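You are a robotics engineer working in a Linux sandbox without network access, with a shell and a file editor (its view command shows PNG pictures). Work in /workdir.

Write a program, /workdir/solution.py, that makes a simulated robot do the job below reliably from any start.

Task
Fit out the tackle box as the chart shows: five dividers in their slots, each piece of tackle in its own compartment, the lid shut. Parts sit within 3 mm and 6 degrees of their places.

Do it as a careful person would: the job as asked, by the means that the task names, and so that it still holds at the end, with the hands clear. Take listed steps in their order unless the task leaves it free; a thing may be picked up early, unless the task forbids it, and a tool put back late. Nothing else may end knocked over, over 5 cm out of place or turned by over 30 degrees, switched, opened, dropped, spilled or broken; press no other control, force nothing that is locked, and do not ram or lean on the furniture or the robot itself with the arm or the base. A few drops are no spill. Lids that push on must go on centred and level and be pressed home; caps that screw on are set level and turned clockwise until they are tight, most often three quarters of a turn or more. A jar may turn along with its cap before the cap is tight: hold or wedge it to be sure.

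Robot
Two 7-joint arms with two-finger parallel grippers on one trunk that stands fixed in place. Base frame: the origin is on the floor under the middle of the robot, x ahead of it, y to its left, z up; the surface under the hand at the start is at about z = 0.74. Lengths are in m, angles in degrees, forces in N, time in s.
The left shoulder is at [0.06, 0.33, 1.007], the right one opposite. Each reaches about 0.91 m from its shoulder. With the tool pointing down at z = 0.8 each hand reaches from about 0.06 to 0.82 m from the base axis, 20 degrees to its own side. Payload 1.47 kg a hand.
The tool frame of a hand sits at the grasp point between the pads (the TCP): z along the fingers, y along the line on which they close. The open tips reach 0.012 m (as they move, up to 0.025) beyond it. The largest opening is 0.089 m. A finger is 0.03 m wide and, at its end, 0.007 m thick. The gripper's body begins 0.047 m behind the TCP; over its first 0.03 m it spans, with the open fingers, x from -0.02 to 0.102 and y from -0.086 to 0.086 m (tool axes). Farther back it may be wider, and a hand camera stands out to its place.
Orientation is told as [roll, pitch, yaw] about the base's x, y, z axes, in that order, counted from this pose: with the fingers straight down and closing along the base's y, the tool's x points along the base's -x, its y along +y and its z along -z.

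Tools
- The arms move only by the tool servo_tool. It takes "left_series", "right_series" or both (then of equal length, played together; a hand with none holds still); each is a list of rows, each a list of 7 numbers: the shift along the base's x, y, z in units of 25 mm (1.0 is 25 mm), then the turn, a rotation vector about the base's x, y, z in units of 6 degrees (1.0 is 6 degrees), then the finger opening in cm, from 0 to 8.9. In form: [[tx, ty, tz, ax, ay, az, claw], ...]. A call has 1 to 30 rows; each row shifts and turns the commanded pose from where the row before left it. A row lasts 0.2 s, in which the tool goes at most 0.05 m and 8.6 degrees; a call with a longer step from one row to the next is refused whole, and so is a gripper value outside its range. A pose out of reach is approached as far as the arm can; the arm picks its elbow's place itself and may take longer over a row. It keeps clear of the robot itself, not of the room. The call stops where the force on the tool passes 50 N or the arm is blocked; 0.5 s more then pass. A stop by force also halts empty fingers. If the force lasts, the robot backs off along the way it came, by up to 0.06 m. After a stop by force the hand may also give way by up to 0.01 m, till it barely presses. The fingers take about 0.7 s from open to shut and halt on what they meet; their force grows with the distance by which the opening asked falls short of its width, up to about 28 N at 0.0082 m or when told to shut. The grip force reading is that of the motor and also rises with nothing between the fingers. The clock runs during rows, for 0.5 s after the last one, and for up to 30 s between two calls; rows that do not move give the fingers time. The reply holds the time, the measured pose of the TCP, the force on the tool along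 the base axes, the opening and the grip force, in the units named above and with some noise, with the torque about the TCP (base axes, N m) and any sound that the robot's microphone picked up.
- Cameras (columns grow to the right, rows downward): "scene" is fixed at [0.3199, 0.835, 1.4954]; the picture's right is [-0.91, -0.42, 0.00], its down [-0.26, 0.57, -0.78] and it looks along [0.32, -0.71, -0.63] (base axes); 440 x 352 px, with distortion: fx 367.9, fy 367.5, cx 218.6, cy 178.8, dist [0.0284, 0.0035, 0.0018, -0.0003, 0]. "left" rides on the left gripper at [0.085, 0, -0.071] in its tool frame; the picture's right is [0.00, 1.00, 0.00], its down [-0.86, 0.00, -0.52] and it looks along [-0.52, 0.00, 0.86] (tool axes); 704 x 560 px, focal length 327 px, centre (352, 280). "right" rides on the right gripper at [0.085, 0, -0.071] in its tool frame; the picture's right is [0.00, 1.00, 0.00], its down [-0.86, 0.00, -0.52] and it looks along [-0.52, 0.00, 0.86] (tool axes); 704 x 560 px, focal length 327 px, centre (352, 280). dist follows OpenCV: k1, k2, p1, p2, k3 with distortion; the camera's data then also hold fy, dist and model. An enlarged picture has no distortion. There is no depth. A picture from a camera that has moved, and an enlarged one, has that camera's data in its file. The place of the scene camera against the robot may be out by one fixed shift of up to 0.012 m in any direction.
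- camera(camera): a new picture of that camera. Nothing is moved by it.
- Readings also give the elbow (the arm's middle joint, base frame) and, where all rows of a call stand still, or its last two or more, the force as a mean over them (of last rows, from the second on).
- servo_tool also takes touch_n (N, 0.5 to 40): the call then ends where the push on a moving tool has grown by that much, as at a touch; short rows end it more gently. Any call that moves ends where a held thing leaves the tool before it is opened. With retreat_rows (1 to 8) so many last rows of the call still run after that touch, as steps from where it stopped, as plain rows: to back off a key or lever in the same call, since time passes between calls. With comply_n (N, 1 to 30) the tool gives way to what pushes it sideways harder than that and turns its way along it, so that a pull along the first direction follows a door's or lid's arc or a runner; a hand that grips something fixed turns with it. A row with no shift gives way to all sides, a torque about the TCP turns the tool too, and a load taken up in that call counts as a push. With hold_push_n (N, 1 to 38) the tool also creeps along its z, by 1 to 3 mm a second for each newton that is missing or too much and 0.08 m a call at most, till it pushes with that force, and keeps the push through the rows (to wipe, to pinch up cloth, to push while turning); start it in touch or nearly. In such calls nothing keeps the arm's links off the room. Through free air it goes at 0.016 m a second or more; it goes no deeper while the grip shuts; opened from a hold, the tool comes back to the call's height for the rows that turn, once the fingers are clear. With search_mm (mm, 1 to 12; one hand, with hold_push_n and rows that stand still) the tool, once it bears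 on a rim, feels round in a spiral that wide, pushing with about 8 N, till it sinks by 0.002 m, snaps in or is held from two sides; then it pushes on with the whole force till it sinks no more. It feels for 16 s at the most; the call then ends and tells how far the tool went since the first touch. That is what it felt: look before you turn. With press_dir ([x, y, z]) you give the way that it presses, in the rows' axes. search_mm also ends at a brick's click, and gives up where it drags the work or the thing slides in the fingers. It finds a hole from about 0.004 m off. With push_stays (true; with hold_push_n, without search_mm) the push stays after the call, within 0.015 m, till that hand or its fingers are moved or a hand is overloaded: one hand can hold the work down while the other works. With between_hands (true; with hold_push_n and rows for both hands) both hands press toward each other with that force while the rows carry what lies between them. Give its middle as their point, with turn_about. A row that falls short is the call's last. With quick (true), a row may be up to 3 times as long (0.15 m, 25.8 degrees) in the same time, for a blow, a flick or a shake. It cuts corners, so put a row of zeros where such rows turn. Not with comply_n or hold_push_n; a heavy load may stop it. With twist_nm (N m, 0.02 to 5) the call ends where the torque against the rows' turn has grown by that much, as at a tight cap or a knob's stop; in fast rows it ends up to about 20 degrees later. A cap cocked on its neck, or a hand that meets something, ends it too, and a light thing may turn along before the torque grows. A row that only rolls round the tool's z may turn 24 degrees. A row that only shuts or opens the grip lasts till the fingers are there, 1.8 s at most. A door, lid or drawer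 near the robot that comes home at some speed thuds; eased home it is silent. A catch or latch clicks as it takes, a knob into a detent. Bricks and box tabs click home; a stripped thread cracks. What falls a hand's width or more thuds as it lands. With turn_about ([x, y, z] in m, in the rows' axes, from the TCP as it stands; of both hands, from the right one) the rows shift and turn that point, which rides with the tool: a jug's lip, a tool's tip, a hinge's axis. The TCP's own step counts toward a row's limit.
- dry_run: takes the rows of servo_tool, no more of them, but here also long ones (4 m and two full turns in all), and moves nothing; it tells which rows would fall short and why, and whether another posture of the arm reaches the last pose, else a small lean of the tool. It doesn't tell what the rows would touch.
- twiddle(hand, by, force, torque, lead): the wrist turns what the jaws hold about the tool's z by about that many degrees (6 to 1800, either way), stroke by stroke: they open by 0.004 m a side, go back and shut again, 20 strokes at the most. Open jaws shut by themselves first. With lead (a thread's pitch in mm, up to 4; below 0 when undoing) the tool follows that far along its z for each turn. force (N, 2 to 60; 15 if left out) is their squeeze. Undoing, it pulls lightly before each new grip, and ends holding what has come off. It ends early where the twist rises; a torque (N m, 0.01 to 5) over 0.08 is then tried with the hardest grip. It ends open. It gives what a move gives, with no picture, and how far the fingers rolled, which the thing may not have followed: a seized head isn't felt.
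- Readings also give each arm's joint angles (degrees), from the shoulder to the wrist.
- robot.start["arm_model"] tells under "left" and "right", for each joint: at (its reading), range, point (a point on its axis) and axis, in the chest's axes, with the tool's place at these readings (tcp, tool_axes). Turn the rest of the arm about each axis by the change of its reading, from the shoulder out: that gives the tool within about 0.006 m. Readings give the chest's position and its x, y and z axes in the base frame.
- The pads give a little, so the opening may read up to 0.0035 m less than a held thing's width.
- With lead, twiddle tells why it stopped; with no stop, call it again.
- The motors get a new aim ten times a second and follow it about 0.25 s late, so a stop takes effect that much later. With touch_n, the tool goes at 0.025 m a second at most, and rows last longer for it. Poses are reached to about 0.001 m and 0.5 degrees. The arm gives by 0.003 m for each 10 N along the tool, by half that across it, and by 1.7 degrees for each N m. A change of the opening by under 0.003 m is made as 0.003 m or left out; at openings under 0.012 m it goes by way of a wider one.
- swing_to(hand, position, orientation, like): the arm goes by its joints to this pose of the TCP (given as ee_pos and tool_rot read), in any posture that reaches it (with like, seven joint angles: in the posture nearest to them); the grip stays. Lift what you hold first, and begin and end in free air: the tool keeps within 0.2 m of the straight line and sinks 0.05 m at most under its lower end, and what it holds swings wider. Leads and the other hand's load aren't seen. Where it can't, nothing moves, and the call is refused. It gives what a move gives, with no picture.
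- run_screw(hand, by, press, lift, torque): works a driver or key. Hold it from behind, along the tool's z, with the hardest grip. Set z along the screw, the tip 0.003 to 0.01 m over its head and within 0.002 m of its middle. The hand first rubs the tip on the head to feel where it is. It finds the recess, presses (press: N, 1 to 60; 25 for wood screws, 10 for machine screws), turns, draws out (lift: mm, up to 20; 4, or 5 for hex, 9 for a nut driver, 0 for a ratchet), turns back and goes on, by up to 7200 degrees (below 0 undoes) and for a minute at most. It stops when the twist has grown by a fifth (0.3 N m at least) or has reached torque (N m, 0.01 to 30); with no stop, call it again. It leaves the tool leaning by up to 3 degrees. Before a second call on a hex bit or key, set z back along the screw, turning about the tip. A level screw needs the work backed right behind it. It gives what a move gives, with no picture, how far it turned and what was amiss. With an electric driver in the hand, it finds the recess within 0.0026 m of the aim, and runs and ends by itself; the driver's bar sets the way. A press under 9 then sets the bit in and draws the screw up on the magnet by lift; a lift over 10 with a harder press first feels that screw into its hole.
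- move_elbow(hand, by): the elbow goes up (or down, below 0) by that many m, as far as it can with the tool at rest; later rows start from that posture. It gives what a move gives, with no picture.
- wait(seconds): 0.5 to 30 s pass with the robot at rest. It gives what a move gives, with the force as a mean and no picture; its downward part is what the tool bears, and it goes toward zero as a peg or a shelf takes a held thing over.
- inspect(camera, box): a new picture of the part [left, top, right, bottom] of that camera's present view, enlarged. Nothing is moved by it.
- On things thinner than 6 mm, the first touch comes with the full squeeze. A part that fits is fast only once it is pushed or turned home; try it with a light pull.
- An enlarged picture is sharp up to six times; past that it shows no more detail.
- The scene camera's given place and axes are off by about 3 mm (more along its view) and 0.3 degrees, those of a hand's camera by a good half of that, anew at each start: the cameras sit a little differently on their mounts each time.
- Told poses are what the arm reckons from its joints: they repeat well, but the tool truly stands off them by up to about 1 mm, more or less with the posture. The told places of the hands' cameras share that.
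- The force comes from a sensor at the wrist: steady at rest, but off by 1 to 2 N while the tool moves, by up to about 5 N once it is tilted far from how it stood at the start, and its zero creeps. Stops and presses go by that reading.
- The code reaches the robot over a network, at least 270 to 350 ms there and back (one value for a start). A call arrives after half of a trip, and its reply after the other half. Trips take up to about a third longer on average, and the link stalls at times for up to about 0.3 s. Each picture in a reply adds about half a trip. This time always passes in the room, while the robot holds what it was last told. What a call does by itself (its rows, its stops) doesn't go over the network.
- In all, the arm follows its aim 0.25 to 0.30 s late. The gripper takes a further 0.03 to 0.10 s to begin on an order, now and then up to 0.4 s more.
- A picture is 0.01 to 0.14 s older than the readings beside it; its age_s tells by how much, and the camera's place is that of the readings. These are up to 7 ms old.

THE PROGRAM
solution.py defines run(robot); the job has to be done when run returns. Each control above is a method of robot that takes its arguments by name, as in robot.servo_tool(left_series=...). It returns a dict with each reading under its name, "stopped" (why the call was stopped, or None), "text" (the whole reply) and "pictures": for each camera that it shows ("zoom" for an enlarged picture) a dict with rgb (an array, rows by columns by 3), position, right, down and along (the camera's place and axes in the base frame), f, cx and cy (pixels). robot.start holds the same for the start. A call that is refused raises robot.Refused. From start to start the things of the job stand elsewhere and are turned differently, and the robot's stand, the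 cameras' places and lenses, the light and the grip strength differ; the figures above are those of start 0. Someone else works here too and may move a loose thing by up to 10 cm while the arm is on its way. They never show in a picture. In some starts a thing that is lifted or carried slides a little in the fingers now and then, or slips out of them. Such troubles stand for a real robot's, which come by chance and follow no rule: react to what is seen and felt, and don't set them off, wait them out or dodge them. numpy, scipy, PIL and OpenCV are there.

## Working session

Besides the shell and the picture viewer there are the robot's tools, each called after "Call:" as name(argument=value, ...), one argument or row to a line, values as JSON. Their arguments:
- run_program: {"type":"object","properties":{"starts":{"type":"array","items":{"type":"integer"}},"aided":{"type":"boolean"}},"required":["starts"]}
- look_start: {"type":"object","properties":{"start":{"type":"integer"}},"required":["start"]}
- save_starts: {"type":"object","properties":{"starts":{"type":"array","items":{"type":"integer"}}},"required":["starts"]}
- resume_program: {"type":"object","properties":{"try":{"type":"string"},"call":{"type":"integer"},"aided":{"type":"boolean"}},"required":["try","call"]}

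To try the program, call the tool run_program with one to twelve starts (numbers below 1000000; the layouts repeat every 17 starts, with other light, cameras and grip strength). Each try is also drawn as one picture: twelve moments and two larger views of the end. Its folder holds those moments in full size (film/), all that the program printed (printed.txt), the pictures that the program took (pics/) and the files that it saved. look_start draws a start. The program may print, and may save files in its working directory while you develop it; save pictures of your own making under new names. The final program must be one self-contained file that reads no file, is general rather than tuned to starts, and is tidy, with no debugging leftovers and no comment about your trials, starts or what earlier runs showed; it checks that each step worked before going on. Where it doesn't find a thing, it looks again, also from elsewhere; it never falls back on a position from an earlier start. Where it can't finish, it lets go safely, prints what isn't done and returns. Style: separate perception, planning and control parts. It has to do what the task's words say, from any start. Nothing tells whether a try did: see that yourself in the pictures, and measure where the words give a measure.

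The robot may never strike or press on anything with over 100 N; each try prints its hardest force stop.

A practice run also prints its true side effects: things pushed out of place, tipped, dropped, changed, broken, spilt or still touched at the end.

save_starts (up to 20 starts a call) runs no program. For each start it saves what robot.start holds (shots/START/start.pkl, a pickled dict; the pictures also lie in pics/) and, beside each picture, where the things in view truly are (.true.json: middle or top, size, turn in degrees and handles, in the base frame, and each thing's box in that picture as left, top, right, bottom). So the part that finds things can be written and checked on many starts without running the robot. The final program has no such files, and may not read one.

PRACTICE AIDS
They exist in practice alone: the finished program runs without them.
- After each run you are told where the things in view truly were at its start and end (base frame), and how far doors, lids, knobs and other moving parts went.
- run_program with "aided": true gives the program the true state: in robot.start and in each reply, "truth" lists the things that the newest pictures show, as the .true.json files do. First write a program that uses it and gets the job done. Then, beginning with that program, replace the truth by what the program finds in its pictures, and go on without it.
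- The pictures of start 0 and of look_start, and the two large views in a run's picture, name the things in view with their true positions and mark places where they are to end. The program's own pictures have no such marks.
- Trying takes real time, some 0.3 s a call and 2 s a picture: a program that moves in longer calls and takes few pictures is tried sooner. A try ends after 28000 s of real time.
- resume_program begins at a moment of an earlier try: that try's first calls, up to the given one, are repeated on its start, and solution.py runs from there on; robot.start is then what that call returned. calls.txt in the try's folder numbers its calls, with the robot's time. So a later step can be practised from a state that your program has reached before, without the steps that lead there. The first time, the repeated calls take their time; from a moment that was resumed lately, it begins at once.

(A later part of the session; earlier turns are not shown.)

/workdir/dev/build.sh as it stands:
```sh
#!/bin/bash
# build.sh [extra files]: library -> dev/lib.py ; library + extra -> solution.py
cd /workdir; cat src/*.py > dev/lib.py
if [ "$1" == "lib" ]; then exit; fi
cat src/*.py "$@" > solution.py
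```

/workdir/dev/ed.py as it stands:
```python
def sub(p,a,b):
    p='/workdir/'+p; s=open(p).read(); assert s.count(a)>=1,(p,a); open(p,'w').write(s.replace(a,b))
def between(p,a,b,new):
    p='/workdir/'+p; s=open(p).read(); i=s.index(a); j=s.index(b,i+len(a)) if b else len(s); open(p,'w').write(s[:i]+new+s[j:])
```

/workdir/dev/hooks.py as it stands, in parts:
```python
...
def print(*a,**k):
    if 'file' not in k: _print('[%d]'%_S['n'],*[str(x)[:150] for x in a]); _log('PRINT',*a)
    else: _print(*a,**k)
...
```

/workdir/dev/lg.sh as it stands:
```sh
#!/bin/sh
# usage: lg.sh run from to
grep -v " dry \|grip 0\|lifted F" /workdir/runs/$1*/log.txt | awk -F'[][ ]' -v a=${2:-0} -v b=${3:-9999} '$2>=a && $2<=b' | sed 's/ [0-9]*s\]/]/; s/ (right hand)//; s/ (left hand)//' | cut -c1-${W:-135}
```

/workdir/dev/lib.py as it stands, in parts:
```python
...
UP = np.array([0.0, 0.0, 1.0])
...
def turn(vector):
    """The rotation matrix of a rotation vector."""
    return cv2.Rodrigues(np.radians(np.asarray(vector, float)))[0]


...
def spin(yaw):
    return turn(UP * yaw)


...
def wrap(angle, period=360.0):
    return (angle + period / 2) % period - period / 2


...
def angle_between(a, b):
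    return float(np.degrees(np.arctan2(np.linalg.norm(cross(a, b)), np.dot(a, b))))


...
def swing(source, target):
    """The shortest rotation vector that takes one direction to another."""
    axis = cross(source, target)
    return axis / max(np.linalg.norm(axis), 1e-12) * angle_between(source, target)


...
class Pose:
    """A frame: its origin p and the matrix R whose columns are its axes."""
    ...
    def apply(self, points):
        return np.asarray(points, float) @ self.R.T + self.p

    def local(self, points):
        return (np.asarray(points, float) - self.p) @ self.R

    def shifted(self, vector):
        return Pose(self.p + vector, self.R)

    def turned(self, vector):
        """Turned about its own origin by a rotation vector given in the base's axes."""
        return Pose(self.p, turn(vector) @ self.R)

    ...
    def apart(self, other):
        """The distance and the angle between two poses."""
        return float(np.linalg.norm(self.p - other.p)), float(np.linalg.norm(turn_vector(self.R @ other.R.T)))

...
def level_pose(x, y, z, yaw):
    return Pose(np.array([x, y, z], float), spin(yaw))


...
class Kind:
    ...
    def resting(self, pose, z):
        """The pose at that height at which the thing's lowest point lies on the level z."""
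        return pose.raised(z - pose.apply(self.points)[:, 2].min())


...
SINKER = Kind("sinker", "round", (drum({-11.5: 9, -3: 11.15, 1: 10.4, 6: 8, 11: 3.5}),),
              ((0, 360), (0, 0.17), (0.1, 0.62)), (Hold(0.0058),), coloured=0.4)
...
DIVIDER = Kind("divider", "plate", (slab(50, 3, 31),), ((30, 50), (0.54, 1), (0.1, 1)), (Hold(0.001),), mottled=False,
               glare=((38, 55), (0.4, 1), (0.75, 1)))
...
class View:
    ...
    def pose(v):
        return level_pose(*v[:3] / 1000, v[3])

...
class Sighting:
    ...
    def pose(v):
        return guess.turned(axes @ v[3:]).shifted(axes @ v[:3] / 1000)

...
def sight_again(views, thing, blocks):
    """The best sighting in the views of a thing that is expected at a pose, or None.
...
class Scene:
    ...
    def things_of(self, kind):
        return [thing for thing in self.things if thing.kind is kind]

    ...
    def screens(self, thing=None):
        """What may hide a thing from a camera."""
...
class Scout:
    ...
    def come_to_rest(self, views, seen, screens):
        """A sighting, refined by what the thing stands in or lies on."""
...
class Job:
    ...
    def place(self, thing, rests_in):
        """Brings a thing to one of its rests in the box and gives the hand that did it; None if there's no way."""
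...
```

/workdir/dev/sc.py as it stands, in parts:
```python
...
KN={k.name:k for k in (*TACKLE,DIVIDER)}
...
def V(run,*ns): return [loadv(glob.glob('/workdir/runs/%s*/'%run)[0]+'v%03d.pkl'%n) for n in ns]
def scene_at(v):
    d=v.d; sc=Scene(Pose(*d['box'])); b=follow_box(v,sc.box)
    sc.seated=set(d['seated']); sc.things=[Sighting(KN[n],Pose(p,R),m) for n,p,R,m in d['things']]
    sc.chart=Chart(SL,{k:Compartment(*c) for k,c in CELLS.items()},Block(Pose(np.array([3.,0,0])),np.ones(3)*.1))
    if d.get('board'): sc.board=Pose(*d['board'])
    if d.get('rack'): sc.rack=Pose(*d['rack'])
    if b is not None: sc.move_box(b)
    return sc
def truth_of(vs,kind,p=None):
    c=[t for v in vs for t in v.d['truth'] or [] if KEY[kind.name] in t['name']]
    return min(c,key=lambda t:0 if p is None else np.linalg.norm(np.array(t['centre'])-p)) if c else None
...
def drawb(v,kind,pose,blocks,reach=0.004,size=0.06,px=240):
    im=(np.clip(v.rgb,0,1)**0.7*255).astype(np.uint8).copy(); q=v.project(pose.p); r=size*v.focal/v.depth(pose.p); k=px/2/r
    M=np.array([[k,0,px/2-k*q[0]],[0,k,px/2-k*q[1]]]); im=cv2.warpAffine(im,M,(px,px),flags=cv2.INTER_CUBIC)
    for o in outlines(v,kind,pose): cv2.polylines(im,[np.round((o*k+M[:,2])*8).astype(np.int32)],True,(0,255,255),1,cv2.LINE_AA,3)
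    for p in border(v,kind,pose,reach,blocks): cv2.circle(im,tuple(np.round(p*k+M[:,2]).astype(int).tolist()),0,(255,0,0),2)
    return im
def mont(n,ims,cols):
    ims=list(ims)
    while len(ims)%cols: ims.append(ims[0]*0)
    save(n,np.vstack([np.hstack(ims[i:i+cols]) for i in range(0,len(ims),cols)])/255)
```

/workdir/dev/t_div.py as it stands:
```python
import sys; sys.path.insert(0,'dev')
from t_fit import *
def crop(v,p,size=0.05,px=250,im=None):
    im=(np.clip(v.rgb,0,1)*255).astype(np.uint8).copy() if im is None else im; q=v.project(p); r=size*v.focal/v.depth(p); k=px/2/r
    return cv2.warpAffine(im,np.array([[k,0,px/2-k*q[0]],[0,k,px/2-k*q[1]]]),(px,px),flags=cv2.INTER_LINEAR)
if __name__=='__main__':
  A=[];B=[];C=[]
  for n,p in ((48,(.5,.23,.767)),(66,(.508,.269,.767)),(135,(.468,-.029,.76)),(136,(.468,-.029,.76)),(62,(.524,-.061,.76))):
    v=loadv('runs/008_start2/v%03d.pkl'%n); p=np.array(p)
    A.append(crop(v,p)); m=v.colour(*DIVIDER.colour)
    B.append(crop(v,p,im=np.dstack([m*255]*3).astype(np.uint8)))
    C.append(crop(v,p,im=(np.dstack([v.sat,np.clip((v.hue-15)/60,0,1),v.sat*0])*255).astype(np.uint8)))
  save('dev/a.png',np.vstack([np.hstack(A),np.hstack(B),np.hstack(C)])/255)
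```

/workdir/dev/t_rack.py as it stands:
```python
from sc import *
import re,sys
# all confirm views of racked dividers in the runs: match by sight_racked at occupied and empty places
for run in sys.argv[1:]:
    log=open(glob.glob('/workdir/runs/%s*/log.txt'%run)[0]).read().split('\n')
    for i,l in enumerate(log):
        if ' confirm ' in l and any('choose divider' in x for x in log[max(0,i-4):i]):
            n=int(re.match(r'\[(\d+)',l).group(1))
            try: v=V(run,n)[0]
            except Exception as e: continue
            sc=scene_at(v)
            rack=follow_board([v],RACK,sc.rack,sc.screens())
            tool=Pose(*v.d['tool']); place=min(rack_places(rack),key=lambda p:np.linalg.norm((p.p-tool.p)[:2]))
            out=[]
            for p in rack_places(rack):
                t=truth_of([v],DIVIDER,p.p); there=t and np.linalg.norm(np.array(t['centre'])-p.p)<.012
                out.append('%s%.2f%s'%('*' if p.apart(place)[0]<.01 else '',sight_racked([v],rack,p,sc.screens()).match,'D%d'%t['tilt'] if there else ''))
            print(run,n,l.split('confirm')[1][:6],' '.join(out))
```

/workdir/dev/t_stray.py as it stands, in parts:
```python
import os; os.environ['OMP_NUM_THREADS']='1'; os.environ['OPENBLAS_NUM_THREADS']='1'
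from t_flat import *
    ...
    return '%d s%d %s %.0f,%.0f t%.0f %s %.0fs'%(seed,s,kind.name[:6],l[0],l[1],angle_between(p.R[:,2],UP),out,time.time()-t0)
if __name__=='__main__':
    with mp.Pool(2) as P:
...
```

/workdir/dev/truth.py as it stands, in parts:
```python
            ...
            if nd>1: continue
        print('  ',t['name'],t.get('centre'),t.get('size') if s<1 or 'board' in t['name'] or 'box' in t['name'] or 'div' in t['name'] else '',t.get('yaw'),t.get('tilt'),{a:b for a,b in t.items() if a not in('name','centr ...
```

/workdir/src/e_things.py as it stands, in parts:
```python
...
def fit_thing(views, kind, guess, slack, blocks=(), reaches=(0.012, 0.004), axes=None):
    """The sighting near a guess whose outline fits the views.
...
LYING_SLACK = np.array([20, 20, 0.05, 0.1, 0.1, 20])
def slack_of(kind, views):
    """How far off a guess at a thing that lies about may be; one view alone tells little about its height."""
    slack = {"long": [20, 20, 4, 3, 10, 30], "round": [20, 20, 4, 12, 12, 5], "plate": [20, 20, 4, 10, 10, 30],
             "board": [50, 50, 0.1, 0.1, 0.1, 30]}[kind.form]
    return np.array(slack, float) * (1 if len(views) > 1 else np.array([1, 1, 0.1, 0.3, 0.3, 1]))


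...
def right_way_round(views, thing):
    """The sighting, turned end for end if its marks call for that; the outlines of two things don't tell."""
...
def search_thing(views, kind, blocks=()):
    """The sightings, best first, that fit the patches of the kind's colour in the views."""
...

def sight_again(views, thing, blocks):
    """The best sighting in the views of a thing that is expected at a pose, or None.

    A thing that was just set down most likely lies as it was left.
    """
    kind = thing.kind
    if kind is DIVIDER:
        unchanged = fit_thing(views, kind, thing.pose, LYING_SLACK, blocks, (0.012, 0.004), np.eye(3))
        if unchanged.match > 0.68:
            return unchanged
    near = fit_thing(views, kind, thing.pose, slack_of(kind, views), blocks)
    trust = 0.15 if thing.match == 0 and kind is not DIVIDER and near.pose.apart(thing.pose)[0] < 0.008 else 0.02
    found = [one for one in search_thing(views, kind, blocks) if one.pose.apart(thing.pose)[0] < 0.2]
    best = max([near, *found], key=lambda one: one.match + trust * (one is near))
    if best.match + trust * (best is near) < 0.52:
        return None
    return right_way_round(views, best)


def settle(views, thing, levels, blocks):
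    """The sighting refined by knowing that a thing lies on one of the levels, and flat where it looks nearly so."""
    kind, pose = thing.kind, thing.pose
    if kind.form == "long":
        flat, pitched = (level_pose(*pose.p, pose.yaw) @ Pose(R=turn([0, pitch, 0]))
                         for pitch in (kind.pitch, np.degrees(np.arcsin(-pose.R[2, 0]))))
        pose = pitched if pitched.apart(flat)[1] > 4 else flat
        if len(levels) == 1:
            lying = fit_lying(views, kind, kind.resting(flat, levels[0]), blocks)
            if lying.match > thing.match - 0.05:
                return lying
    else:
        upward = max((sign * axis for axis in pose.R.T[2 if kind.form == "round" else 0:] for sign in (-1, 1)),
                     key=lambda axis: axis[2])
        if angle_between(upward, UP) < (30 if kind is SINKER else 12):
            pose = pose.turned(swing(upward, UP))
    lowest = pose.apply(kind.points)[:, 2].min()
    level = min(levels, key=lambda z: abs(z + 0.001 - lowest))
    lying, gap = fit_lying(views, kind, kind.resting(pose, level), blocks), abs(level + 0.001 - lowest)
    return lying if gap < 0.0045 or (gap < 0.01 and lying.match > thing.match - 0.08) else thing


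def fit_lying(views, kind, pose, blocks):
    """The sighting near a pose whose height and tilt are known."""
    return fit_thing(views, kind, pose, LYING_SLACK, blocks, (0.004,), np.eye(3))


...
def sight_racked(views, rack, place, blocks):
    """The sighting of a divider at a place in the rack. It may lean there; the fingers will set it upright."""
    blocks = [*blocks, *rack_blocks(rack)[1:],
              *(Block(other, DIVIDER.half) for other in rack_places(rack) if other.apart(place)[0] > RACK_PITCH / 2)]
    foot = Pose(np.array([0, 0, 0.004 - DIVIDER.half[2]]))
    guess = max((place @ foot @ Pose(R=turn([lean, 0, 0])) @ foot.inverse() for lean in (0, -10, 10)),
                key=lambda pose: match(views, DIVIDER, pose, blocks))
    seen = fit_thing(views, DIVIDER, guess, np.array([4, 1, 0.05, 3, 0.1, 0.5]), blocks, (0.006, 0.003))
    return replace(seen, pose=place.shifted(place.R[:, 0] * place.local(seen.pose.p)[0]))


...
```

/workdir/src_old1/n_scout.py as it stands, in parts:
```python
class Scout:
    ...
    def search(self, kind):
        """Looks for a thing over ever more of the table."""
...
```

View /workdir/dev/a.png

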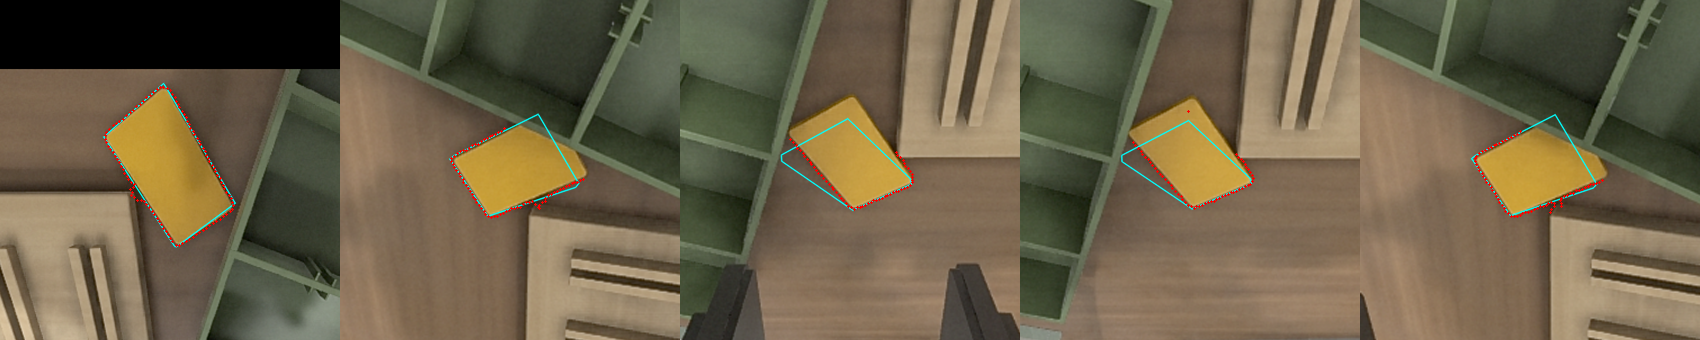

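```bash
cd /workdir && cat > dev/t_drop.py <<'E'
import os; os.environ['OMP_NUM_THREADS']='1'; os.environ['OPENBLAS_NUM_THREADS']='1'
from sc import *
import re, multiprocessing as mp
cv2.setNumThreads(1)
class FS(Scout):
    def __init__(s,sc): s.scene=sc
def cases(runs,names):
    for run in runs:
        seen=[]
        for l in open(glob.glob('/workdir/runs/%s*/log.txt'%run)[0]):
            m=re.search(r'inspect True (.*?) m\d.*\[([\d, ]+)\]',l)
            if m and m[1] in names:
                ns=eval('[%s]'%m[2]); v=V(run,ns[-1])[0]; sc=scene_at(v); c=sc.things_of(KN[m[1]])
                if not c or not v.d['truth']: continue
                th=min(c,key=lambda t:np.linalg.norm((t.pose.p-(Pose(*v.d['tool'])@Pose(np.array([0,0,.1]))).p)[:2])); t=truth_of([v],KN[m[1]],th.pose.p)
                if t and sum(np.linalg.norm(np.array(t['centre'])-x)<.003 for x in seen)<2:
                    seen.append(np.array(t['centre'])); yield run,m[1],ns
def load(a):
    run,name,ns=a; kind=KN[name]; vs=V(run,*ns); sc=scene_at(vs[-1]); v=vs[-1]
    th=min(sc.things_of(kind),key=lambda t:np.linalg.norm((t.pose.p-(Pose(*v.d['tool'])@Pose(np.array([0,0,.1]))).p)[:2]))
    return kind,vs,sc,th,truth_of(vs,kind,th.pose.p)
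def one(a):
    kind,vs,sc,th,t=load(a); t0=time.time()
    s=sight_again(vs,th,sc.screens(th))
    if s is None: return '%s %s %s NONE'%a
    s=FS(sc).come_to_rest(vs,s,sc.screens(th)); z=s.pose.apply(kind.points)[:,2]
    d=(s.pose.p-t['centre'])*1000; dz=(np.array([z.min(),z.max()])-t['foot_top_z'])*1000
    y=0 if kind.form=='round' else wrap(s.pose.yaw-t['yaw']-(90 if kind is DIVIDER else 180),180 if kind is DIVIDER else 360)
    bad=np.abs(d).max()>3.5 or np.abs(dz).max()>3.5 or abs(y)>6
    return '%s%s %s %s m%.2f d %s z %s yaw %.0f tilt %.0f/%s at %s ft %s %.1fs'%('BAD ' if bad else '',*a,s.match,','.join('%.0f'%x for x in d),','.join('%.0f'%x for x in dz),y,angle_between(s.pose.R[:,2],UP),t['tilt'],t['centre'],t['foot_top_z'],time.time()-t0)
if __name__=='__main__':
    jobs=list(cases(sys.argv[2:],sys.argv[1].split(',')))
    with mp.Pool(2) as p:
        for r in p.map(one,jobs): print(r.replace('_start','_'))
E
python3 dev/t_drop.py divider 033_start27 033_start28 033_start29 033_start31 033_start32 033_start33 029_start13 029_start18 031_start34
```

```text
033_27 divider [119, 122] m0.88 d -0,-0,1 z 0,0 yaw -0 tilt 0/0 at [0.463, 0.305, 0.767] ft [0.752, 0.783] 1.0s
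033_27 divider [177, 180] m0.55 d -1,0,0 z -0,-0 yaw 0 tilt 0/0 at [0.427, 0.069, 0.759] ft [0.744, 0.775] 0.5s
033_27 divider [192, 195] m0.83 d -2,0,0 z -0,-0 yaw -1 tilt 0/0 at [0.427, 0.069, 0.759] ft [0.744, 0.775] 0.1s
BAD 033_28 divider [104, 107] m0.69 d -3,-1,6 z -15,25 yaw 31 tilt 87/90 at [0.588, -0.011, 0.745] ft [0.744, 0.747] 0.2s
BAD 033_28 divider [117, 120] m0.71 d -1,-0,-0 z -1,-1 yaw 64 tilt 90/90 at [0.588, -0.011, 0.745] ft [0.744, 0.747] 0.6s
BAD 033_28 divider [137, 141] m0.92 d -0,-0,0 z -0,-0 yaw -20 tilt 90/90 at [0.584, -0.014, 0.745] ft [0.744, 0.747] 0.1s
033_28 divider [158, 161] m0.74 d -1,1,-0 z -1,-1 yaw -4 tilt 90/90 at [0.585, 0.009, 0.745] ft [0.744, 0.747] 0.5s
BAD 033_28 divider [184, 187] m0.92 d -1,0,1 z 0,0 yaw -52 tilt 90/90 at [0.504, 0.0, 0.741] ft [0.74, 0.743] 0.1s
033_28 divider [202, 206] m0.85 d -1,1,1 z 0,0 yaw -1 tilt 180/0 at [0.5, -0.001, 0.755] ft [0.74, 0.771] 0.1s
033_28 divider [242, 245] m0.64 d -1,-3,-0 z 0,0 yaw -1 tilt 0/10 at [0.583, 0.292, 0.768] ft [0.752, 0.783] 0.8s
BAD 033_28 divider [280, 283] m0.90 d -1,7,-0 z 0,0 yaw -0 tilt 0/10 at [0.605, 0.327, 0.768] ft [0.752, 0.783] 0.3s
BAD 033_28 divider [301, 304] m0.82 d -1,0,-0 z -0,-0 yaw -81 tilt 90/90 at [0.578, 0.08, 0.769] ft [0.744, 0.794] 0.8s
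BAD 033_28 divider [317, 320] m0.84 d -2,1,-0 z -0,-0 yaw 89 tilt 90/90 at [0.578, 0.08, 0.769] ft [0.744, 0.794] 0.1s
BAD 033_28 divider [352, 355] m0.93 d -2,1,0 z -0,-0 yaw -72 tilt 90/90 at [0.584, 0.051, 0.745] ft [0.744, 0.747] 0.1s
BAD 033_28 divider [369, 372] m0.71 d -1,-0,-0 z -1,-0 yaw -71 tilt 90/90 at [0.584, 0.051, 0.745] ft [0.744, 0.747] 0.7s
BAD 033_28 divider [396, 400] m0.91 d -1,1,1 z 0,0 yaw -52 tilt 90/90 at [0.501, -0.001, 0.741] ft [0.74, 0.743] 0.1s
033_28 divider [415, 418] m0.75 d -1,1,1 z 0,0 yaw -1 tilt 180/0 at [0.501, 0.0, 0.755] ft [0.74, 0.771] 0.1s
BAD 033_29 divider [63, 74] m0.68 d -4,9,-11 z -12,-12 yaw 5 tilt 0/0 at [0.553, 0.179, 0.767] ft [0.752, 0.783] 0.1s
033_29 divider [82, 85] m0.88 d -0,-1,1 z 0,0 yaw 0 tilt 0/0 at [0.553, 0.179, 0.767] ft [0.752, 0.783] 1.2s
033_29 divider [160, 163] m0.86 d -1,-1,1 z 0,0 yaw 0 tilt 0/0 at [0.568, 0.299, 0.767] ft [0.752, 0.783] 1.4s
033_29 divider [208, 212] m0.90 d -1,0,1 z -0,2 yaw -0 tilt 63/115 at [0.539, 0.147, 0.748] ft [0.74, 0.756] 0.6s
033_29 divider [223, 226] m0.91 d 0,1,2 z -0,3 yaw 0 tilt 63/113 at [0.525, 0.146, 0.747] ft [0.74, 0.755] 0.1s
033_29 divider [244, 248] m0.79 d -0,0,1 z 0,0 yaw -0 tilt 0/180 at [0.429, 0.021, 0.755] ft [0.74, 0.771] 0.1s
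033_31 divider [95, 98] m0.87 d 1,1,1 z 0,0 yaw 0 tilt 0/0 at [0.529, 0.268, 0.767] ft [0.752, 0.783] 0.8s
BAD 033_32 divider [113, 116] m0.89 d 1,-0,8 z 0,14 yaw -11 tilt 88/90 at [0.672, 0.102, 0.741] ft [0.74, 0.743] 0.1s
BAD 033_32 divider [123, 127] m0.74 d -1,3,8 z 0,14 yaw -21 tilt 88/90 at [0.672, 0.102, 0.741] ft [0.74, 0.743] 0.1s
BAD 033_32 divider [1079, 1082] m0.90 d -0,-1,1 z -0,0 yaw -17 tilt 90/90 at [0.692, 0.114, 0.741] ft [0.74, 0.743] 0.1s
BAD 033_32 divider [1097, 1100] m0.89 d 0,0,1 z 0,0 yaw -17 tilt 90/90 at [0.502, 0.012, 0.741] ft [0.74, 0.743] 0.1s
BAD 033_32 divider [1111, 1114] m0.91 d 0,0,1 z 0,0 yaw -9 tilt 90/90 at [0.506, 0.012, 0.741] ft [0.74, 0.743] 0.1s
033_32 divider [1129, 1133] m0.84 d 1,0,1 z 0,0 yaw -1 tilt 180/0 at [0.5, 0.01, 0.755] ft [0.74, 0.771] 0.1s
BAD 033_33 divider [63, 67] m0.87 d -2,-0,1 z -0,0 yaw -78 tilt 90/90 at [0.559, 0.125, 0.741] ft [0.74, 0.743] 0.1s
033_33 divider [83, 87] m0.79 d 0,-1,1 z 0,0 yaw -0 tilt 0/0 at [0.45, -0.02, 0.755] ft [0.74, 0.771] 0.1s
BAD 033_33 divider [198, 201] m0.83 d 1,0,3 z 8,-2 yaw 5 tilt 90/72 at [0.532, 0.281, 0.759] ft [0.752, 0.765] 0.9s
BAD 033_33 divider [218, 222] m0.81 d 3,-0,8 z 0,15 yaw -14 tilt 80/90 at [0.444, -0.018, 0.741] ft [0.74, 0.743] 0.2s
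BAD 033_33 divider [238, 241] m0.79 d 2,-1,8 z -0,15 yaw -15 tilt 80/90 at [0.443, -0.011, 0.741] ft [0.74, 0.743] 0.1s
BAD 033_33 divider [247, 250] m0.82 d 1,-1,8 z -0,15 yaw -15 tilt 80/90 at [0.443, -0.011, 0.741] ft [0.74, 0.743] 0.1s
BAD 033_33 divider [324, 327] m0.81 d 1,-1,8 z -0,15 yaw -15 tilt 80/90 at [0.447, 0.002, 0.741] ft [0.74, 0.743] 0.1s
BAD 033_33 divider [333, 336] m0.80 d 1,-0,8 z 0,15 yaw -14 tilt 80/90 at [0.447, 0.002, 0.741] ft [0.74, 0.743] 0.1s
BAD 033_33 divider [905, 908] m0.91 d 1,-0,1 z 0,0 yaw -16 tilt 90/90 at [0.444, 0.003, 0.741] ft [0.74, 0.743] 0.1s
033_33 divider [935, 938] m0.83 d 0,0,1 z 0,0 yaw -2 tilt 0/0 at [0.451, -0.021, 0.755] ft [0.74, 0.771] 0.1s
029_13 divider [134, 137] m0.79 d -1,-1,1 z 0,0 yaw -0 tilt 0/0 at [0.635, 0.395, 0.767] ft [0.752, 0.783] 1.2s
029_18 divider [141, 144] m0.91 d 2,2,-0 z -0,0 yaw 0 tilt 0/10 at [0.572, 0.298, 0.768] ft [0.752, 0.783] 1.8s
BAD 031_34 divider [120, 123] m0.91 d 1,1,1 z 0,0 yaw -86 tilt 90/90 at [0.65, 0.269, 0.761] ft [0.76, 0.763] 0.1s
BAD 031_34 divider [131, 134] m0.88 d -1,-1,-7 z -8,-8 yaw -77 tilt 90/90 at [0.65, 0.269, 0.761] ft [0.76, 0.763] 0.1s
BAD 031_34 divider [145, 148] m0.87 d 1,-0,-4 z 0,-10 yaw -1 tilt 90/72 at [0.627, 0.26, 0.758] ft [0.752, 0.765] 0.2s
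BAD 031_34 divider [163, 167] m0.77 d 4,-1,9 z -0,17 yaw -24 tilt 84/90 at [0.501, 0.018, 0.741] ft [0.74, 0.743] 0.1s
BAD 031_34 divider [175, 179] m0.78 d 1,-0,9 z -0,17 yaw -17 tilt 84/90 at [0.501, 0.018, 0.741] ft [0.74, 0.743] 0.1s
```

```bash
cd /workdir && python3 - <<'E'
import sys; sys.path.insert(0,'/workdir/dev')
from ed import *
sub('dev/t_drop.py',"    bad=np.abs","    if kind is DIVIDER and t['tilt']>30: y=0\n    bad=np.abs")
between('src/e_things.py','def sight_again(views','def fit_lying(','''def sight_again(views, thing, blocks):
    """The best sighting in the views of a thing that is expected at a pose, or None.

    A thing that was just set down most likely lies as it was left.
    """
    kind = thing.kind
    near = [fit_thing(views, kind, thing.pose, slack_of(kind, views), blocks)]
    if kind is DIVIDER:
        near.append(fit_thing(views, kind, flattened(kind, thing.pose), LYING_SLACK, blocks, (0.012, 0.004), np.eye(3)))
    near = max(near, key=lambda one: one.match)
    trust = 0.15 if thing.match == 0 and kind is not DIVIDER and near.pose.apart(thing.pose)[0] < 0.008 else 0.02
    found = [one for one in search_thing(views, kind, blocks) if one.pose.apart(thing.pose)[0] < 0.2]
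    if kind is DIVIDER and near.match > 0.68:  # Others of its kind may stand near by.
        found = [one for one in found if one.pose.apart(near.pose)[0] < 0.02]
    best = max([near, *found], key=lambda one: one.match + trust * (one is near))
    if best.match + trust * (best is near) < 0.52:
        return None
    return right_way_round(views, best)


def flattened(kind, pose):
    """The pose turned the shortest way to one in which the thing can lie or stand on level ground."""
    if kind.form == "long":
        return level_pose(*pose.p, pose.yaw) @ Pose(R=turn([0, kind.pitch, 0]))
    axes = pose.R.T[2 if kind.form == "round" else 0:]
    return pose.turned(swing(max([*axes, *-axes], key=lambda axis: axis[2]), UP))


def settle(views, thing, levels, blocks):
    """The sighting refined by knowing that a thing lies on one of the levels, and flat unless it looks otherwise."""
    kind, pose = thing.kind, thing.pose
    flat = flattened(kind, pose)
    if kind.form == "long":
        pose = level_pose(*pose.p, pose.yaw) @ Pose(R=turn([0, np.degrees(np.arcsin(-pose.R[2, 0])), 0]))
    tilt = flat.apart(pose)[1]
    if tilt < 35 and (kind is DIVIDER or len(levels) == 1):
        lying = max((fit_thing(views, kind, kind.resting(flat, level), LYING_SLACK, blocks, (0.007, 0.004), np.eye(3))
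                     for level in levels), key=lambda one: one.match)
        if lying.match > thing.match - 0.04:
            return lying
    if tilt < (30 if kind is SINKER else 12 if kind.form == "round" else 4):
        pose = flat
    lowest = pose.apply(kind.points)[:, 2].min()
    level = min(levels, key=lambda z: abs(z + 0.001 - lowest))
    lying, gap = fit_lying(views, kind, kind.resting(pose, level), blocks), abs(level + 0.001 - lowest)
    return lying if gap < 0.0045 or (gap < 0.01 and lying.match > thing.match - 0.08) else thing


''')
E
dev/build.sh lib; python3 dev/t_drop.py divider 033_start27 033_start28 033_start29 033_start31 033_start32 033_start33 029_start13 029_start18 031_start34 | cut -c1-120
```

```text
033_27 divider [119, 122] m0.88 d -0,-0,1 z 0,0 yaw -0 tilt 0/0 at [0.463, 0.305, 0.767] ft [0.752, 0.783] 1.1s
033_27 divider [177, 180] m0.55 d -1,0,0 z -0,-0 yaw 0 tilt 0/0 at [0.427, 0.069, 0.759] ft [0.744, 0.775] 0.8s
033_27 divider [192, 195] m0.82 d 2,0,0 z -0,-0 yaw -1 tilt 0/0 at [0.427, 0.069, 0.759] ft [0.744, 0.775] 0.8s
033_28 divider [104, 107] m0.93 d -1,1,0 z -0,-0 yaw 0 tilt 90/90 at [0.588, -0.011, 0.745] ft [0.744, 0.747] 0.6s
033_28 divider [117, 120] m0.72 d -1,-0,-0 z -1,-0 yaw 0 tilt 90/90 at [0.588, -0.011, 0.745] ft [0.744, 0.747] 0.6s
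033_28 divider [137, 141] m0.93 d -0,-0,0 z -0,-0 yaw 0 tilt 90/90 at [0.584, -0.014, 0.745] ft [0.744, 0.747] 0.6s
033_28 divider [158, 161] m0.74 d -1,1,-0 z -1,-1 yaw 0 tilt 90/90 at [0.585, 0.009, 0.745] ft [0.744, 0.747] 0.6s
033_28 divider [184, 187] m0.92 d -1,0,1 z 0,0 yaw 0 tilt 90/90 at [0.504, 0.0, 0.741] ft [0.74, 0.743] 0.5s
033_28 divider [202, 206] m0.85 d -1,1,1 z 0,0 yaw -1 tilt 180/0 at [0.5, -0.001, 0.755] ft [0.74, 0.771] 0.5s
033_28 divider [242, 245] m0.93 d -1,-0,-0 z -0,1 yaw 0 tilt 9/10 at [0.583, 0.292, 0.768] ft [0.752, 0.783] 1.0s
BAD 033_28 divider [280, 283] m0.90 d -1,7,-0 z 0,0 yaw -0 tilt 0/10 at [0.605, 0.327, 0.768] ft [0.752, 0.783] 1.5s
033_28 divider [301, 304] m0.82 d -1,0,-0 z -0,-0 yaw 0 tilt 90/90 at [0.578, 0.08, 0.769] ft [0.744, 0.794] 0.9s
033_28 divider [317, 320] m0.84 d -2,1,-0 z -0,-0 yaw 0 tilt 90/90 at [0.578, 0.08, 0.769] ft [0.744, 0.794] 1.3s
033_28 divider [352, 355] m0.93 d -2,1,0 z -0,-0 yaw 0 tilt 90/90 at [0.584, 0.051, 0.745] ft [0.744, 0.747] 0.9s
033_28 divider [369, 372] m0.70 d -1,-0,-0 z -1,-0 yaw 0 tilt 90/90 at [0.584, 0.051, 0.745] ft [0.744, 0.747] 0.8s
033_28 divider [396, 400] m0.91 d -1,1,1 z 0,0 yaw 0 tilt 90/90 at [0.501, -0.001, 0.741] ft [0.74, 0.743] 0.5s
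033_28 divider [415, 418] m0.75 d -1,1,1 z 0,0 yaw -1 tilt 0/0 at [0.501, 0.0, 0.755] ft [0.74, 0.771] 0.6s
033_29 divider [63, 74] m0.90 d 0,-1,1 z 0,0 yaw 0 tilt 0/0 at [0.553, 0.179, 0.767] ft [0.752, 0.783] 1.1s
033_29 divider [82, 85] m0.88 d -0,-1,1 z 0,0 yaw 0 tilt 0/0 at [0.553, 0.179, 0.767] ft [0.752, 0.783] 1.4s
033_29 divider [160, 163] m0.86 d -1,-1,1 z 0,0 yaw 0 tilt 0/0 at [0.568, 0.299, 0.767] ft [0.752, 0.783] 1.2s
033_29 divider [208, 212] m0.90 d -1,0,1 z -0,2 yaw 0 tilt 63/115 at [0.539, 0.147, 0.748] ft [0.74, 0.756] 0.9s
033_29 divider [223, 226] m0.93 d 0,0,1 z -0,2 yaw 0 tilt 65/113 at [0.525, 0.146, 0.747] ft [0.74, 0.755] 0.8s
033_29 divider [244, 248] m0.78 d -0,0,1 z 0,0 yaw 0 tilt 0/180 at [0.429, 0.021, 0.755] ft [0.74, 0.771] 0.4s
033_31 divider [95, 98] m0.87 d 1,1,1 z 0,0 yaw 0 tilt 0/0 at [0.529, 0.268, 0.767] ft [0.752, 0.783] 0.9s
033_32 divider [113, 116] m0.89 d 0,1,1 z 0,0 yaw 0 tilt 90/90 at [0.672, 0.102, 0.741] ft [0.74, 0.743] 0.9s
033_32 divider [123, 127] m0.89 d -0,1,1 z 0,0 yaw 0 tilt 90/90 at [0.672, 0.102, 0.741] ft [0.74, 0.743] 1.0s
033_32 divider [1079, 1082] m0.90 d -0,-1,1 z -0,0 yaw 0 tilt 90/90 at [0.692, 0.114, 0.741] ft [0.74, 0.743] 0.7s
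033_32 divider [1097, 1100] m0.89 d 0,0,1 z 0,0 yaw 0 tilt 90/90 at [0.502, 0.012, 0.741] ft [0.74, 0.743] 0.7s
033_32 divider [1111, 1114] m0.91 d 0,1,1 z 0,0 yaw 0 tilt 90/90 at [0.506, 0.012, 0.741] ft [0.74, 0.743] 0.7s
033_32 divider [1129, 1133] m0.84 d 1,0,1 z 0,0 yaw -1 tilt 180/0 at [0.5, 0.01, 0.755] ft [0.74, 0.771] 0.6s
033_33 divider [63, 67] m0.88 d -2,-0,1 z -0,0 yaw 0 tilt 90/90 at [0.559, 0.125, 0.741] ft [0.74, 0.743] 1.1s
033_33 divider [83, 87] m0.80 d 0,-1,1 z 0,0 yaw -0 tilt 0/0 at [0.45, -0.02, 0.755] ft [0.74, 0.771] 0.6s
BAD 033_33 divider [198, 201] m0.84 d 1,0,3 z 8,-2 yaw 0 tilt 90/72 at [0.532, 0.281, 0.759] ft [0.752, 0.765] 1.2s
033_33 divider [218, 222] m0.92 d -0,-0,1 z -0,0 yaw 0 tilt 90/90 at [0.444, -0.018, 0.741] ft [0.74, 0.743] 0.4s
033_33 divider [238, 241] m0.89 d 0,-0,1 z -0,0 yaw 0 tilt 90/90 at [0.443, -0.011, 0.741] ft [0.74, 0.743] 0.5s
033_33 divider [247, 250] m0.90 d 1,-0,1 z 0,0 yaw 0 tilt 90/90 at [0.443, -0.011, 0.741] ft [0.74, 0.743] 0.5s
033_33 divider [324, 327] m0.89 d -0,-0,1 z 0,0 yaw 0 tilt 90/90 at [0.447, 0.002, 0.741] ft [0.74, 0.743] 0.5s
033_33 divider [333, 336] m0.88 d -0,0,1 z 0,0 yaw 0 tilt 90/90 at [0.447, 0.002, 0.741] ft [0.74, 0.743] 0.4s
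033_33 divider [905, 908] m0.91 d 1,-0,1 z 0,0 yaw 0 tilt 90/90 at [0.444, 0.003, 0.741] ft [0.74, 0.743] 0.7s
033_33 divider [935, 938] m0.83 d 0,0,1 z 0,0 yaw -2 tilt 0/0 at [0.451, -0.021, 0.755] ft [0.74, 0.771] 0.4s
029_13 divider [134, 137] m0.78 d -1,-1,1 z 0,0 yaw -0 tilt 0/0 at [0.635, 0.395, 0.767] ft [0.752, 0.783] 1.4s
029_18 divider [141, 144] m0.91 d 2,2,-0 z -0,0 yaw 0 tilt 0/10 at [0.572, 0.298, 0.768] ft [0.752, 0.783] 1.9s
031_34 divider [120, 123] m0.91 d 1,1,1 z 0,0 yaw 0 tilt 90/90 at [0.65, 0.269, 0.761] ft [0.76, 0.763] 1.5s
031_34 divider [131, 134] m0.91 d 1,1,1 z -0,0 yaw 0 tilt 90/90 at [0.65, 0.269, 0.761] ft [0.76, 0.763] 1.1s
BAD 031_34 divider [145, 148] m0.88 d 2,0,3 z 8,-2 yaw 0 tilt 90/72 at [0.627, 0.26, 0.758] ft [0.752, 0.765] 0.8s
031_34 divider [163, 167] m0.92 d 1,-0,1 z -0,0 yaw 0 tilt 90/90 at [0.501, 0.018, 0.741] ft [0.74, 0.743] 1.0s
031_34 divider [175, 179] m0.92 d 0,0,1 z -0,0 yaw 0 tilt 90/90 at [0.501, 0.018, 0.741] ft [0.74, 0.743] 0.5s
```

```bash
cd /workdir && python3 - <<'E'
import sys; sys.path.insert(0,'/workdir/dev')
from ed import *
sub('src/e_things.py','''    return replace(seen, pose=place.shifted(place.R[:, 0] * place.local(seen.pose.p)[0]))
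''','''    along, across, _ = place.local((seen.pose @ foot).p)
    return replace(seen, pose=place.shifted(along * place.R[:, 0]), match=seen.match * (abs(across) < 0.0035))
''')
E
dev/build.sh lib; python3 dev/t_rack.py 032_start26 033_start28 | cut -c1-100;  python3 dev/t_drop.py "minnow,pencil,crank,popper,sinker,bead tub,float,leader spool" 033_start27 033_start28 033_start29 033_start31 033_start32 033_start33 | grep "BAD\|NONE" | cut -c1-130
```

```text
032_start26 45  True  *0.75D0 0.86D0 0.88D0 0.87D0 0.86D0
032_start26 71  True  0.15 *0.71D0 0.88D0 0.84D10 0.82D10
032_start26 90  True  0.26 0.05 *0.87D8 0.18D10 0.89D0
032_start26 111  False 0.18 0.26 0.13 *0.89D10 0.88D0
032_start26 123  True  0.16 0.20 0.16 *0.88D10 0.88D0
032_start26 144  False 0.09 0.17 0.23 0.06 *0.32D0
032_start26 153  True  0.07 0.13 0.26 0.11 *0.22D0
033_start28 47  True  *0.73D0 0.88D0 0.87D0 0.85D0 0.86D0
033_start28 68  True  0.00 *0.74D0 0.86D0 0.86D0 0.86D0
033_start28 87  True  0.00 0.01 *0.83D0 0.87D0 0.87D0
033_start28 172  True  *0.00 0.00 0.00 0.00D0 0.00D0
033_start28 190  True  *0.00 0.00 0.00 0.00D0 0.00D0
033_start28 212  True  *0.00 0.00 0.00 0.00D0 0.00D0
033_start28 234  True  0.08 0.00 0.00 *0.86D0 0.87D0
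033_start28 251  True  0.15 0.29 0.01 *0.53 0.88D0
033_start28 272  True  0.12 0.18 0.24 0.04 *0.00D10
033_start28 286  True  0.12 0.13 0.16 0.04 *0.00D10
033_start28 366  False *0.00 0.00 0.00 0.00 0.00
033_start28 384  True  *0.03 0.02 0.02 0.00 0.00
033_start28 403  True  *0.00 0.00 0.00 0.00 0.00
033_start28 424  True  *0.00 0.00 0.00 0.00 0.00
BAD 033_27 pencil [245, 248] m0.87 d 2,1,-1 z 4,-6 yaw 0 tilt 0/43 at [0.425, -0.176, 0.761] ft [0.748, 0.774] 0.6s
BAD 033_27 pencil [268, 271] m0.78 d 0,2,-1 z 5,-8 yaw 0 tilt 0/43 at [0.532, -0.066, 0.753] ft [0.739, 0.768] 0.6s
BAD 033_27 float [473, 476] m0.82 d 1,-0,-0 z 10,-7 yaw 0 tilt 7/19 at [0.615, -0.413, 0.748] ft [0.73, 0.765] 0.6s
BAD 033_27 float [497, 500] m0.74 d 2,-2,-1 z 10,-7 yaw 1 tilt 7/19 at [0.428, 0.01, 0.752] ft [0.734, 0.769] 1.6s
BAD 033_27 leader spool [504, 508] m0.90 d 2,1,6 z -0,12 yaw 0 tilt 17/0 at [0.598, -0.178, 0.748] ft [0.74, 0.756] 1.0s
BAD 033_27 leader spool [520, 524] m0.88 d 1,1,6 z 0,12 yaw 0 tilt 18/0 at [0.594, -0.163, 0.748] ft [0.74, 0.756] 1.2s
BAD 033_28 float [607, 611] m0.78 d -1,-0,-0 z 10,-7 yaw 0 tilt 7/19 at [0.486, -0.133, 0.748] ft [0.73, 0.765] 0.9s
BAD 033_28 float [632, 635] m0.80 d -0,-3,-1 z 10,-7 yaw -0 tilt 7/19 at [0.577, 0.015, 0.752] ft [0.734, 0.769] 0.7s
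BAD 033_28 leader spool [638, 642] m0.90 d 0,-0,-0 z 4,-4 yaw 0 tilt 32/31 at [0.736, -0.415, 0.758] ft [0.736, 0.78] 0.8s
BAD 033_28 popper [734, 737] m0.92 d -1,-4,-0 z -0,-0 yaw 0 tilt 0/0 at [0.63, -0.022, 0.752] ft [0.744, 0.76] 0.6s
BAD 033_29 float [464, 467] m0.84 d -1,-1,0 z 7,-9 yaw 0 tilt 10/11 at [0.434, -0.383, 0.751] ft [0.733, 0.77] 0.7s
BAD 033_29 float [473, 476] m0.80 d -1,-1,0 z 7,-9 yaw 0 tilt 10/11 at [0.434, -0.383, 0.751] ft [0.733, 0.77] 0.6s
BAD 033_29 float [494, 498] m0.78 d 0,-2,-1 z 10,-7 yaw 0 tilt 7/19 at [0.51, 0.035, 0.752] ft [0.734, 0.769] 0.9s
BAD 033_29 bead tub [546, 550] m0.88 d -0,-1,-0 z 6,-5 yaw 0 tilt 90/86 at [0.422, 0.011, 0.753] ft [0.734, 0.771] 1.1s
BAD 033_29 bead tub [593, 596] m0.85 d -1,-0,2 z -0,5 yaw 0 tilt 16/0 at [0.516, 0.112, 0.755] ft [0.744, 0.766] 1.2s
BAD 033_31 float [383, 386] m0.84 d -1,0,-0 z 10,-7 yaw 0 tilt 7/19 at [0.471, -0.47, 0.748] ft [0.73, 0.765] 0.6s
BAD 033_31 float [407, 410] m0.76 d -0,-1,-1 z 10,-7 yaw 1 tilt 7/19 at [0.486, 0.03, 0.752] ft [0.734, 0.769] 2.0s
BAD 033_32 bead tub [731, 734] m0.88 d -2,0,2 z -0,5 yaw 0 tilt 14/0 at [0.611, 0.069, 0.755] ft [0.744, 0.766] 1.3s
BAD 033_32 float [737, 741] m0.82 d 0,1,-0 z 10,-7 yaw 0 tilt 7/19 at [0.776, -0.233, 0.748] ft [0.73, 0.765] 0.8s
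BAD 033_32 popper [802, 805] m0.42 d -17,-26,-26 z -1,-45 yaw -78 tilt 19/90 at [0.619, -0.102, 0.784] ft [0.744, 0.824] 0.9s
BAD 033_32 popper [814, 817] m0.64 d -10,19,-19 z 12,-45 yaw 156 tilt 10/90 at [0.619, -0.102, 0.784] ft [0.744, 0.824] 0.9s
BAD 033_32 float [921, 925] m0.81 d -0,1,-0 z 10,-7 yaw 0 tilt 7/19 at [0.776, -0.233, 0.748] ft [0.73, 0.765] 0.8s
BAD 033_32 float [944, 947] m0.82 d 0,1,-0 z 10,-7 yaw 0 tilt 7/19 at [0.498, 0.01, 0.748] ft [0.73, 0.765] 0.6s
BAD 033_32 float [968, 971] m0.74 d -1,-1,-1 z 10,-7 yaw 0 tilt 7/19 at [0.587, -0.004, 0.752] ft [0.734, 0.769] 1.3s
BAD 033_33 crank [475, 478] m0.79 d 2,3,0 z -0,2 yaw -177 tilt 12/0 at [0.534, -0.03, 0.752] ft [0.744, 0.76] 0.6s
BAD 033_33 crank [490, 494] m0.78 d 1,4,-0 z -0,-0 yaw -177 tilt 0/0 at [0.542, -0.006, 0.752] ft [0.744, 0.76] 0.5s
BAD 033_33 crank [505, 508] m0.81 d -1,1,-1 z -0,-0 yaw -176 tilt 6/0 at [0.535, -0.011, 0.752] ft [0.744, 0.76] 0.5s
BAD 033_33 crank [527, 531] m0.84 d 1,-3,0 z 0,0 yaw -176 tilt 0/0 at [0.403, -0.069, 0.748] ft [0.74, 0.756] 0.6s
BAD 033_33 crank [552, 555] m0.77 d 1,-4,0 z -0,-0 yaw 175 tilt 5/0 at [0.589, 0.045, 0.752] ft [0.744, 0.76] 0.6s
BAD 033_33 crank [566, 570] m0.82 d 2,-2,-0 z -0,-0 yaw 180 tilt 0/0 at [0.587, 0.044, 0.752] ft [0.744, 0.76] 0.5s
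BAD 033_33 sinker [619, 622] m0.76 d 0,0,5 z 11,-1 yaw 0 tilt 92/98 at [0.555, -0.161, 0.758] ft [0.741, 0.775] 1.9s
BAD 033_33 float [655, 659] m0.77 d 0,1,-0 z 10,-7 yaw 0 tilt 7/19 at [0.749, -0.361, 0.748] ft [0.73, 0.765] 0.5s
BAD 033_33 float [680, 683] m0.70 d -0,-3,-1 z 10,-7 yaw 1 tilt 7/19 at [0.536, -0.015, 0.752] ft [0.734, 0.769] 1.8s
BAD 033_33 sinker [718, 721] m0.79 d 1,1,6 z 12,0 yaw 0 tilt 96/100 at [0.555, -0.16, 0.757] ft [0.74, 0.774] 1.9s
BAD 033_33 sinker [790, 793] m0.83 d 1,-1,1 z 7,-5 yaw 0 tilt 85/114 at [0.541, -0.156, 0.75] ft [0.733, 0.767] 1.9s
BAD 033_33 sinker [796, 799] m0.85 d 1,-1,1 z 7,-5 yaw 0 tilt 88/114 at [0.541, -0.156, 0.75] ft [0.733, 0.767] 2.2s
BAD 033_33 sinker [819, 823] m0.81 d 1,0,7 z 11,1 yaw 0 tilt 20/114 at [0.505, -0.157, 0.75] ft [0.732, 0.768] 1.0s
BAD 033_33 sinker [839, 843] m0.81 d -0,1,0 z 7,-5 yaw 0 tilt 100/114 at [0.501, -0.153, 0.75] ft [0.733, 0.767] 1.2s
BAD 033_33 sinker [849, 852] m0.84 d 0,-0,0 z 7,-5 yaw 0 tilt 103/114 at [0.501, -0.153, 0.75] ft [0.733, 0.767] 2.4s
BAD 033_33 sinker [965, 968] m0.64 d -1,2,0 z 9,-8 yaw 0 tilt 96/114 at [0.587, -0.127, 0.754] ft [0.735, 0.774] 2.6s
```

```bash
cd /workdir && W=170 dev/lg.sh 033_start33 350 420; cat > dev/t_a.py <<'E'
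from t_drop import *
ims=[]
for ns in ([475,478],[527,531],[566,570]):
    kind,vs,sc,th,t=load(('033_start33','crank',ns))
    for flip in (0,180):
        p=th.pose@Pose(R=spin(flip)); s=fit_thing(vs,kind,p,slack_of(kind,vs),sc.screens(th)); print(ns,flip,round(s.match,3),round(wrap(s.pose.yaw-t['yaw']-180)))
    ims+=[drawb(v,kind,s.pose,sc.screens(th),px=280,size=.04) for v in vs]
mont('dev/a.png',ims,6)
E
python3 dev/t_a.py
```

```text
[354] inspect True minnow m0.85 err 1,1,0 yaw 0 tilt 0/0  [351, 354]
[358] choose minnow 4s right 725,-439,767 y-176 l0 open 31/12.6 -> 643,-13,772 y91 l7 drop 2 shift 0
[360] confirm True m0.88 err 0,1,0 yaw 0 tilt 0/0
[365] picked gap 0.0109
[371] in_hand False err 17,82,2 yaw 30 tilt 7/8 moved 0.0mm 0.0deg gap 0.0109
[372]   reply ["stopped in row 8: the force on the tool changed by as much as was asked; the commanded pose now lies on the row's l
[377] in_hand False err 18,81,-3 yaw 32 tilt 7/7 moved 0.0mm 0.0deg gap 0.0109
[378]   reply ["stopped in row 6: the force on the tool changed by as much as was asked; the commanded pose now lies on the row's l
[383] in_hand False err 18,81,-4 yaw 32 tilt 7/7 moved 0.0mm 0.0deg gap 0.0109
[384]   reply ["stopped in row 7: the force on the tool changed by as much as was asked; the commanded pose now lies on the row's l
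[389] in_hand False err 18,81,-4 yaw 32 tilt 7/7 moved 0.0mm 0.0deg gap 0.0109
[390]   reply ["stopped in row 7: the force on the tool changed by as much as was asked; the commanded pose now lies on the row's l
[391] PRINT Setback: the minnow didn't go in.
[393] let go 401,-104,766 y91 l0 drop 0 F [-0.1, 0.0, 0.3]
[395] PRINT set down minnow 401,-70,747
[401] inspect True minnow m0.86 err -0,-1,0 yaw -1 tilt 0/0  [398, 401]
[403] unwound right -21,-29,-2,139,-1,70,-162
[404] choose minnow 4s right 365,-183,767 y-121 l0 open 31/12.6 -> 642,-13,772 y-89 l7 drop 2 shift 0
[406] confirm True m0.90 err -0,-1,0 yaw -1 tilt 0/0
[411] picked gap 0.0119
[417] in_hand True err -0,-1,0 yaw 1 tilt 7/7 moved 0.0mm 0.0deg gap 0.0119
[418] let go 643,-12,772 y-88 l7 drop 2 F [0.0, 0.0, 0.3]
[475, 478] 0 0.812 -180
[475, 478] 180 0.817 0
[527, 531] 0 0.856 -177
[527, 531] 180 0.888 3
[566, 570] 0 0.864 -178
[566, 570] 180 0.89 2
```

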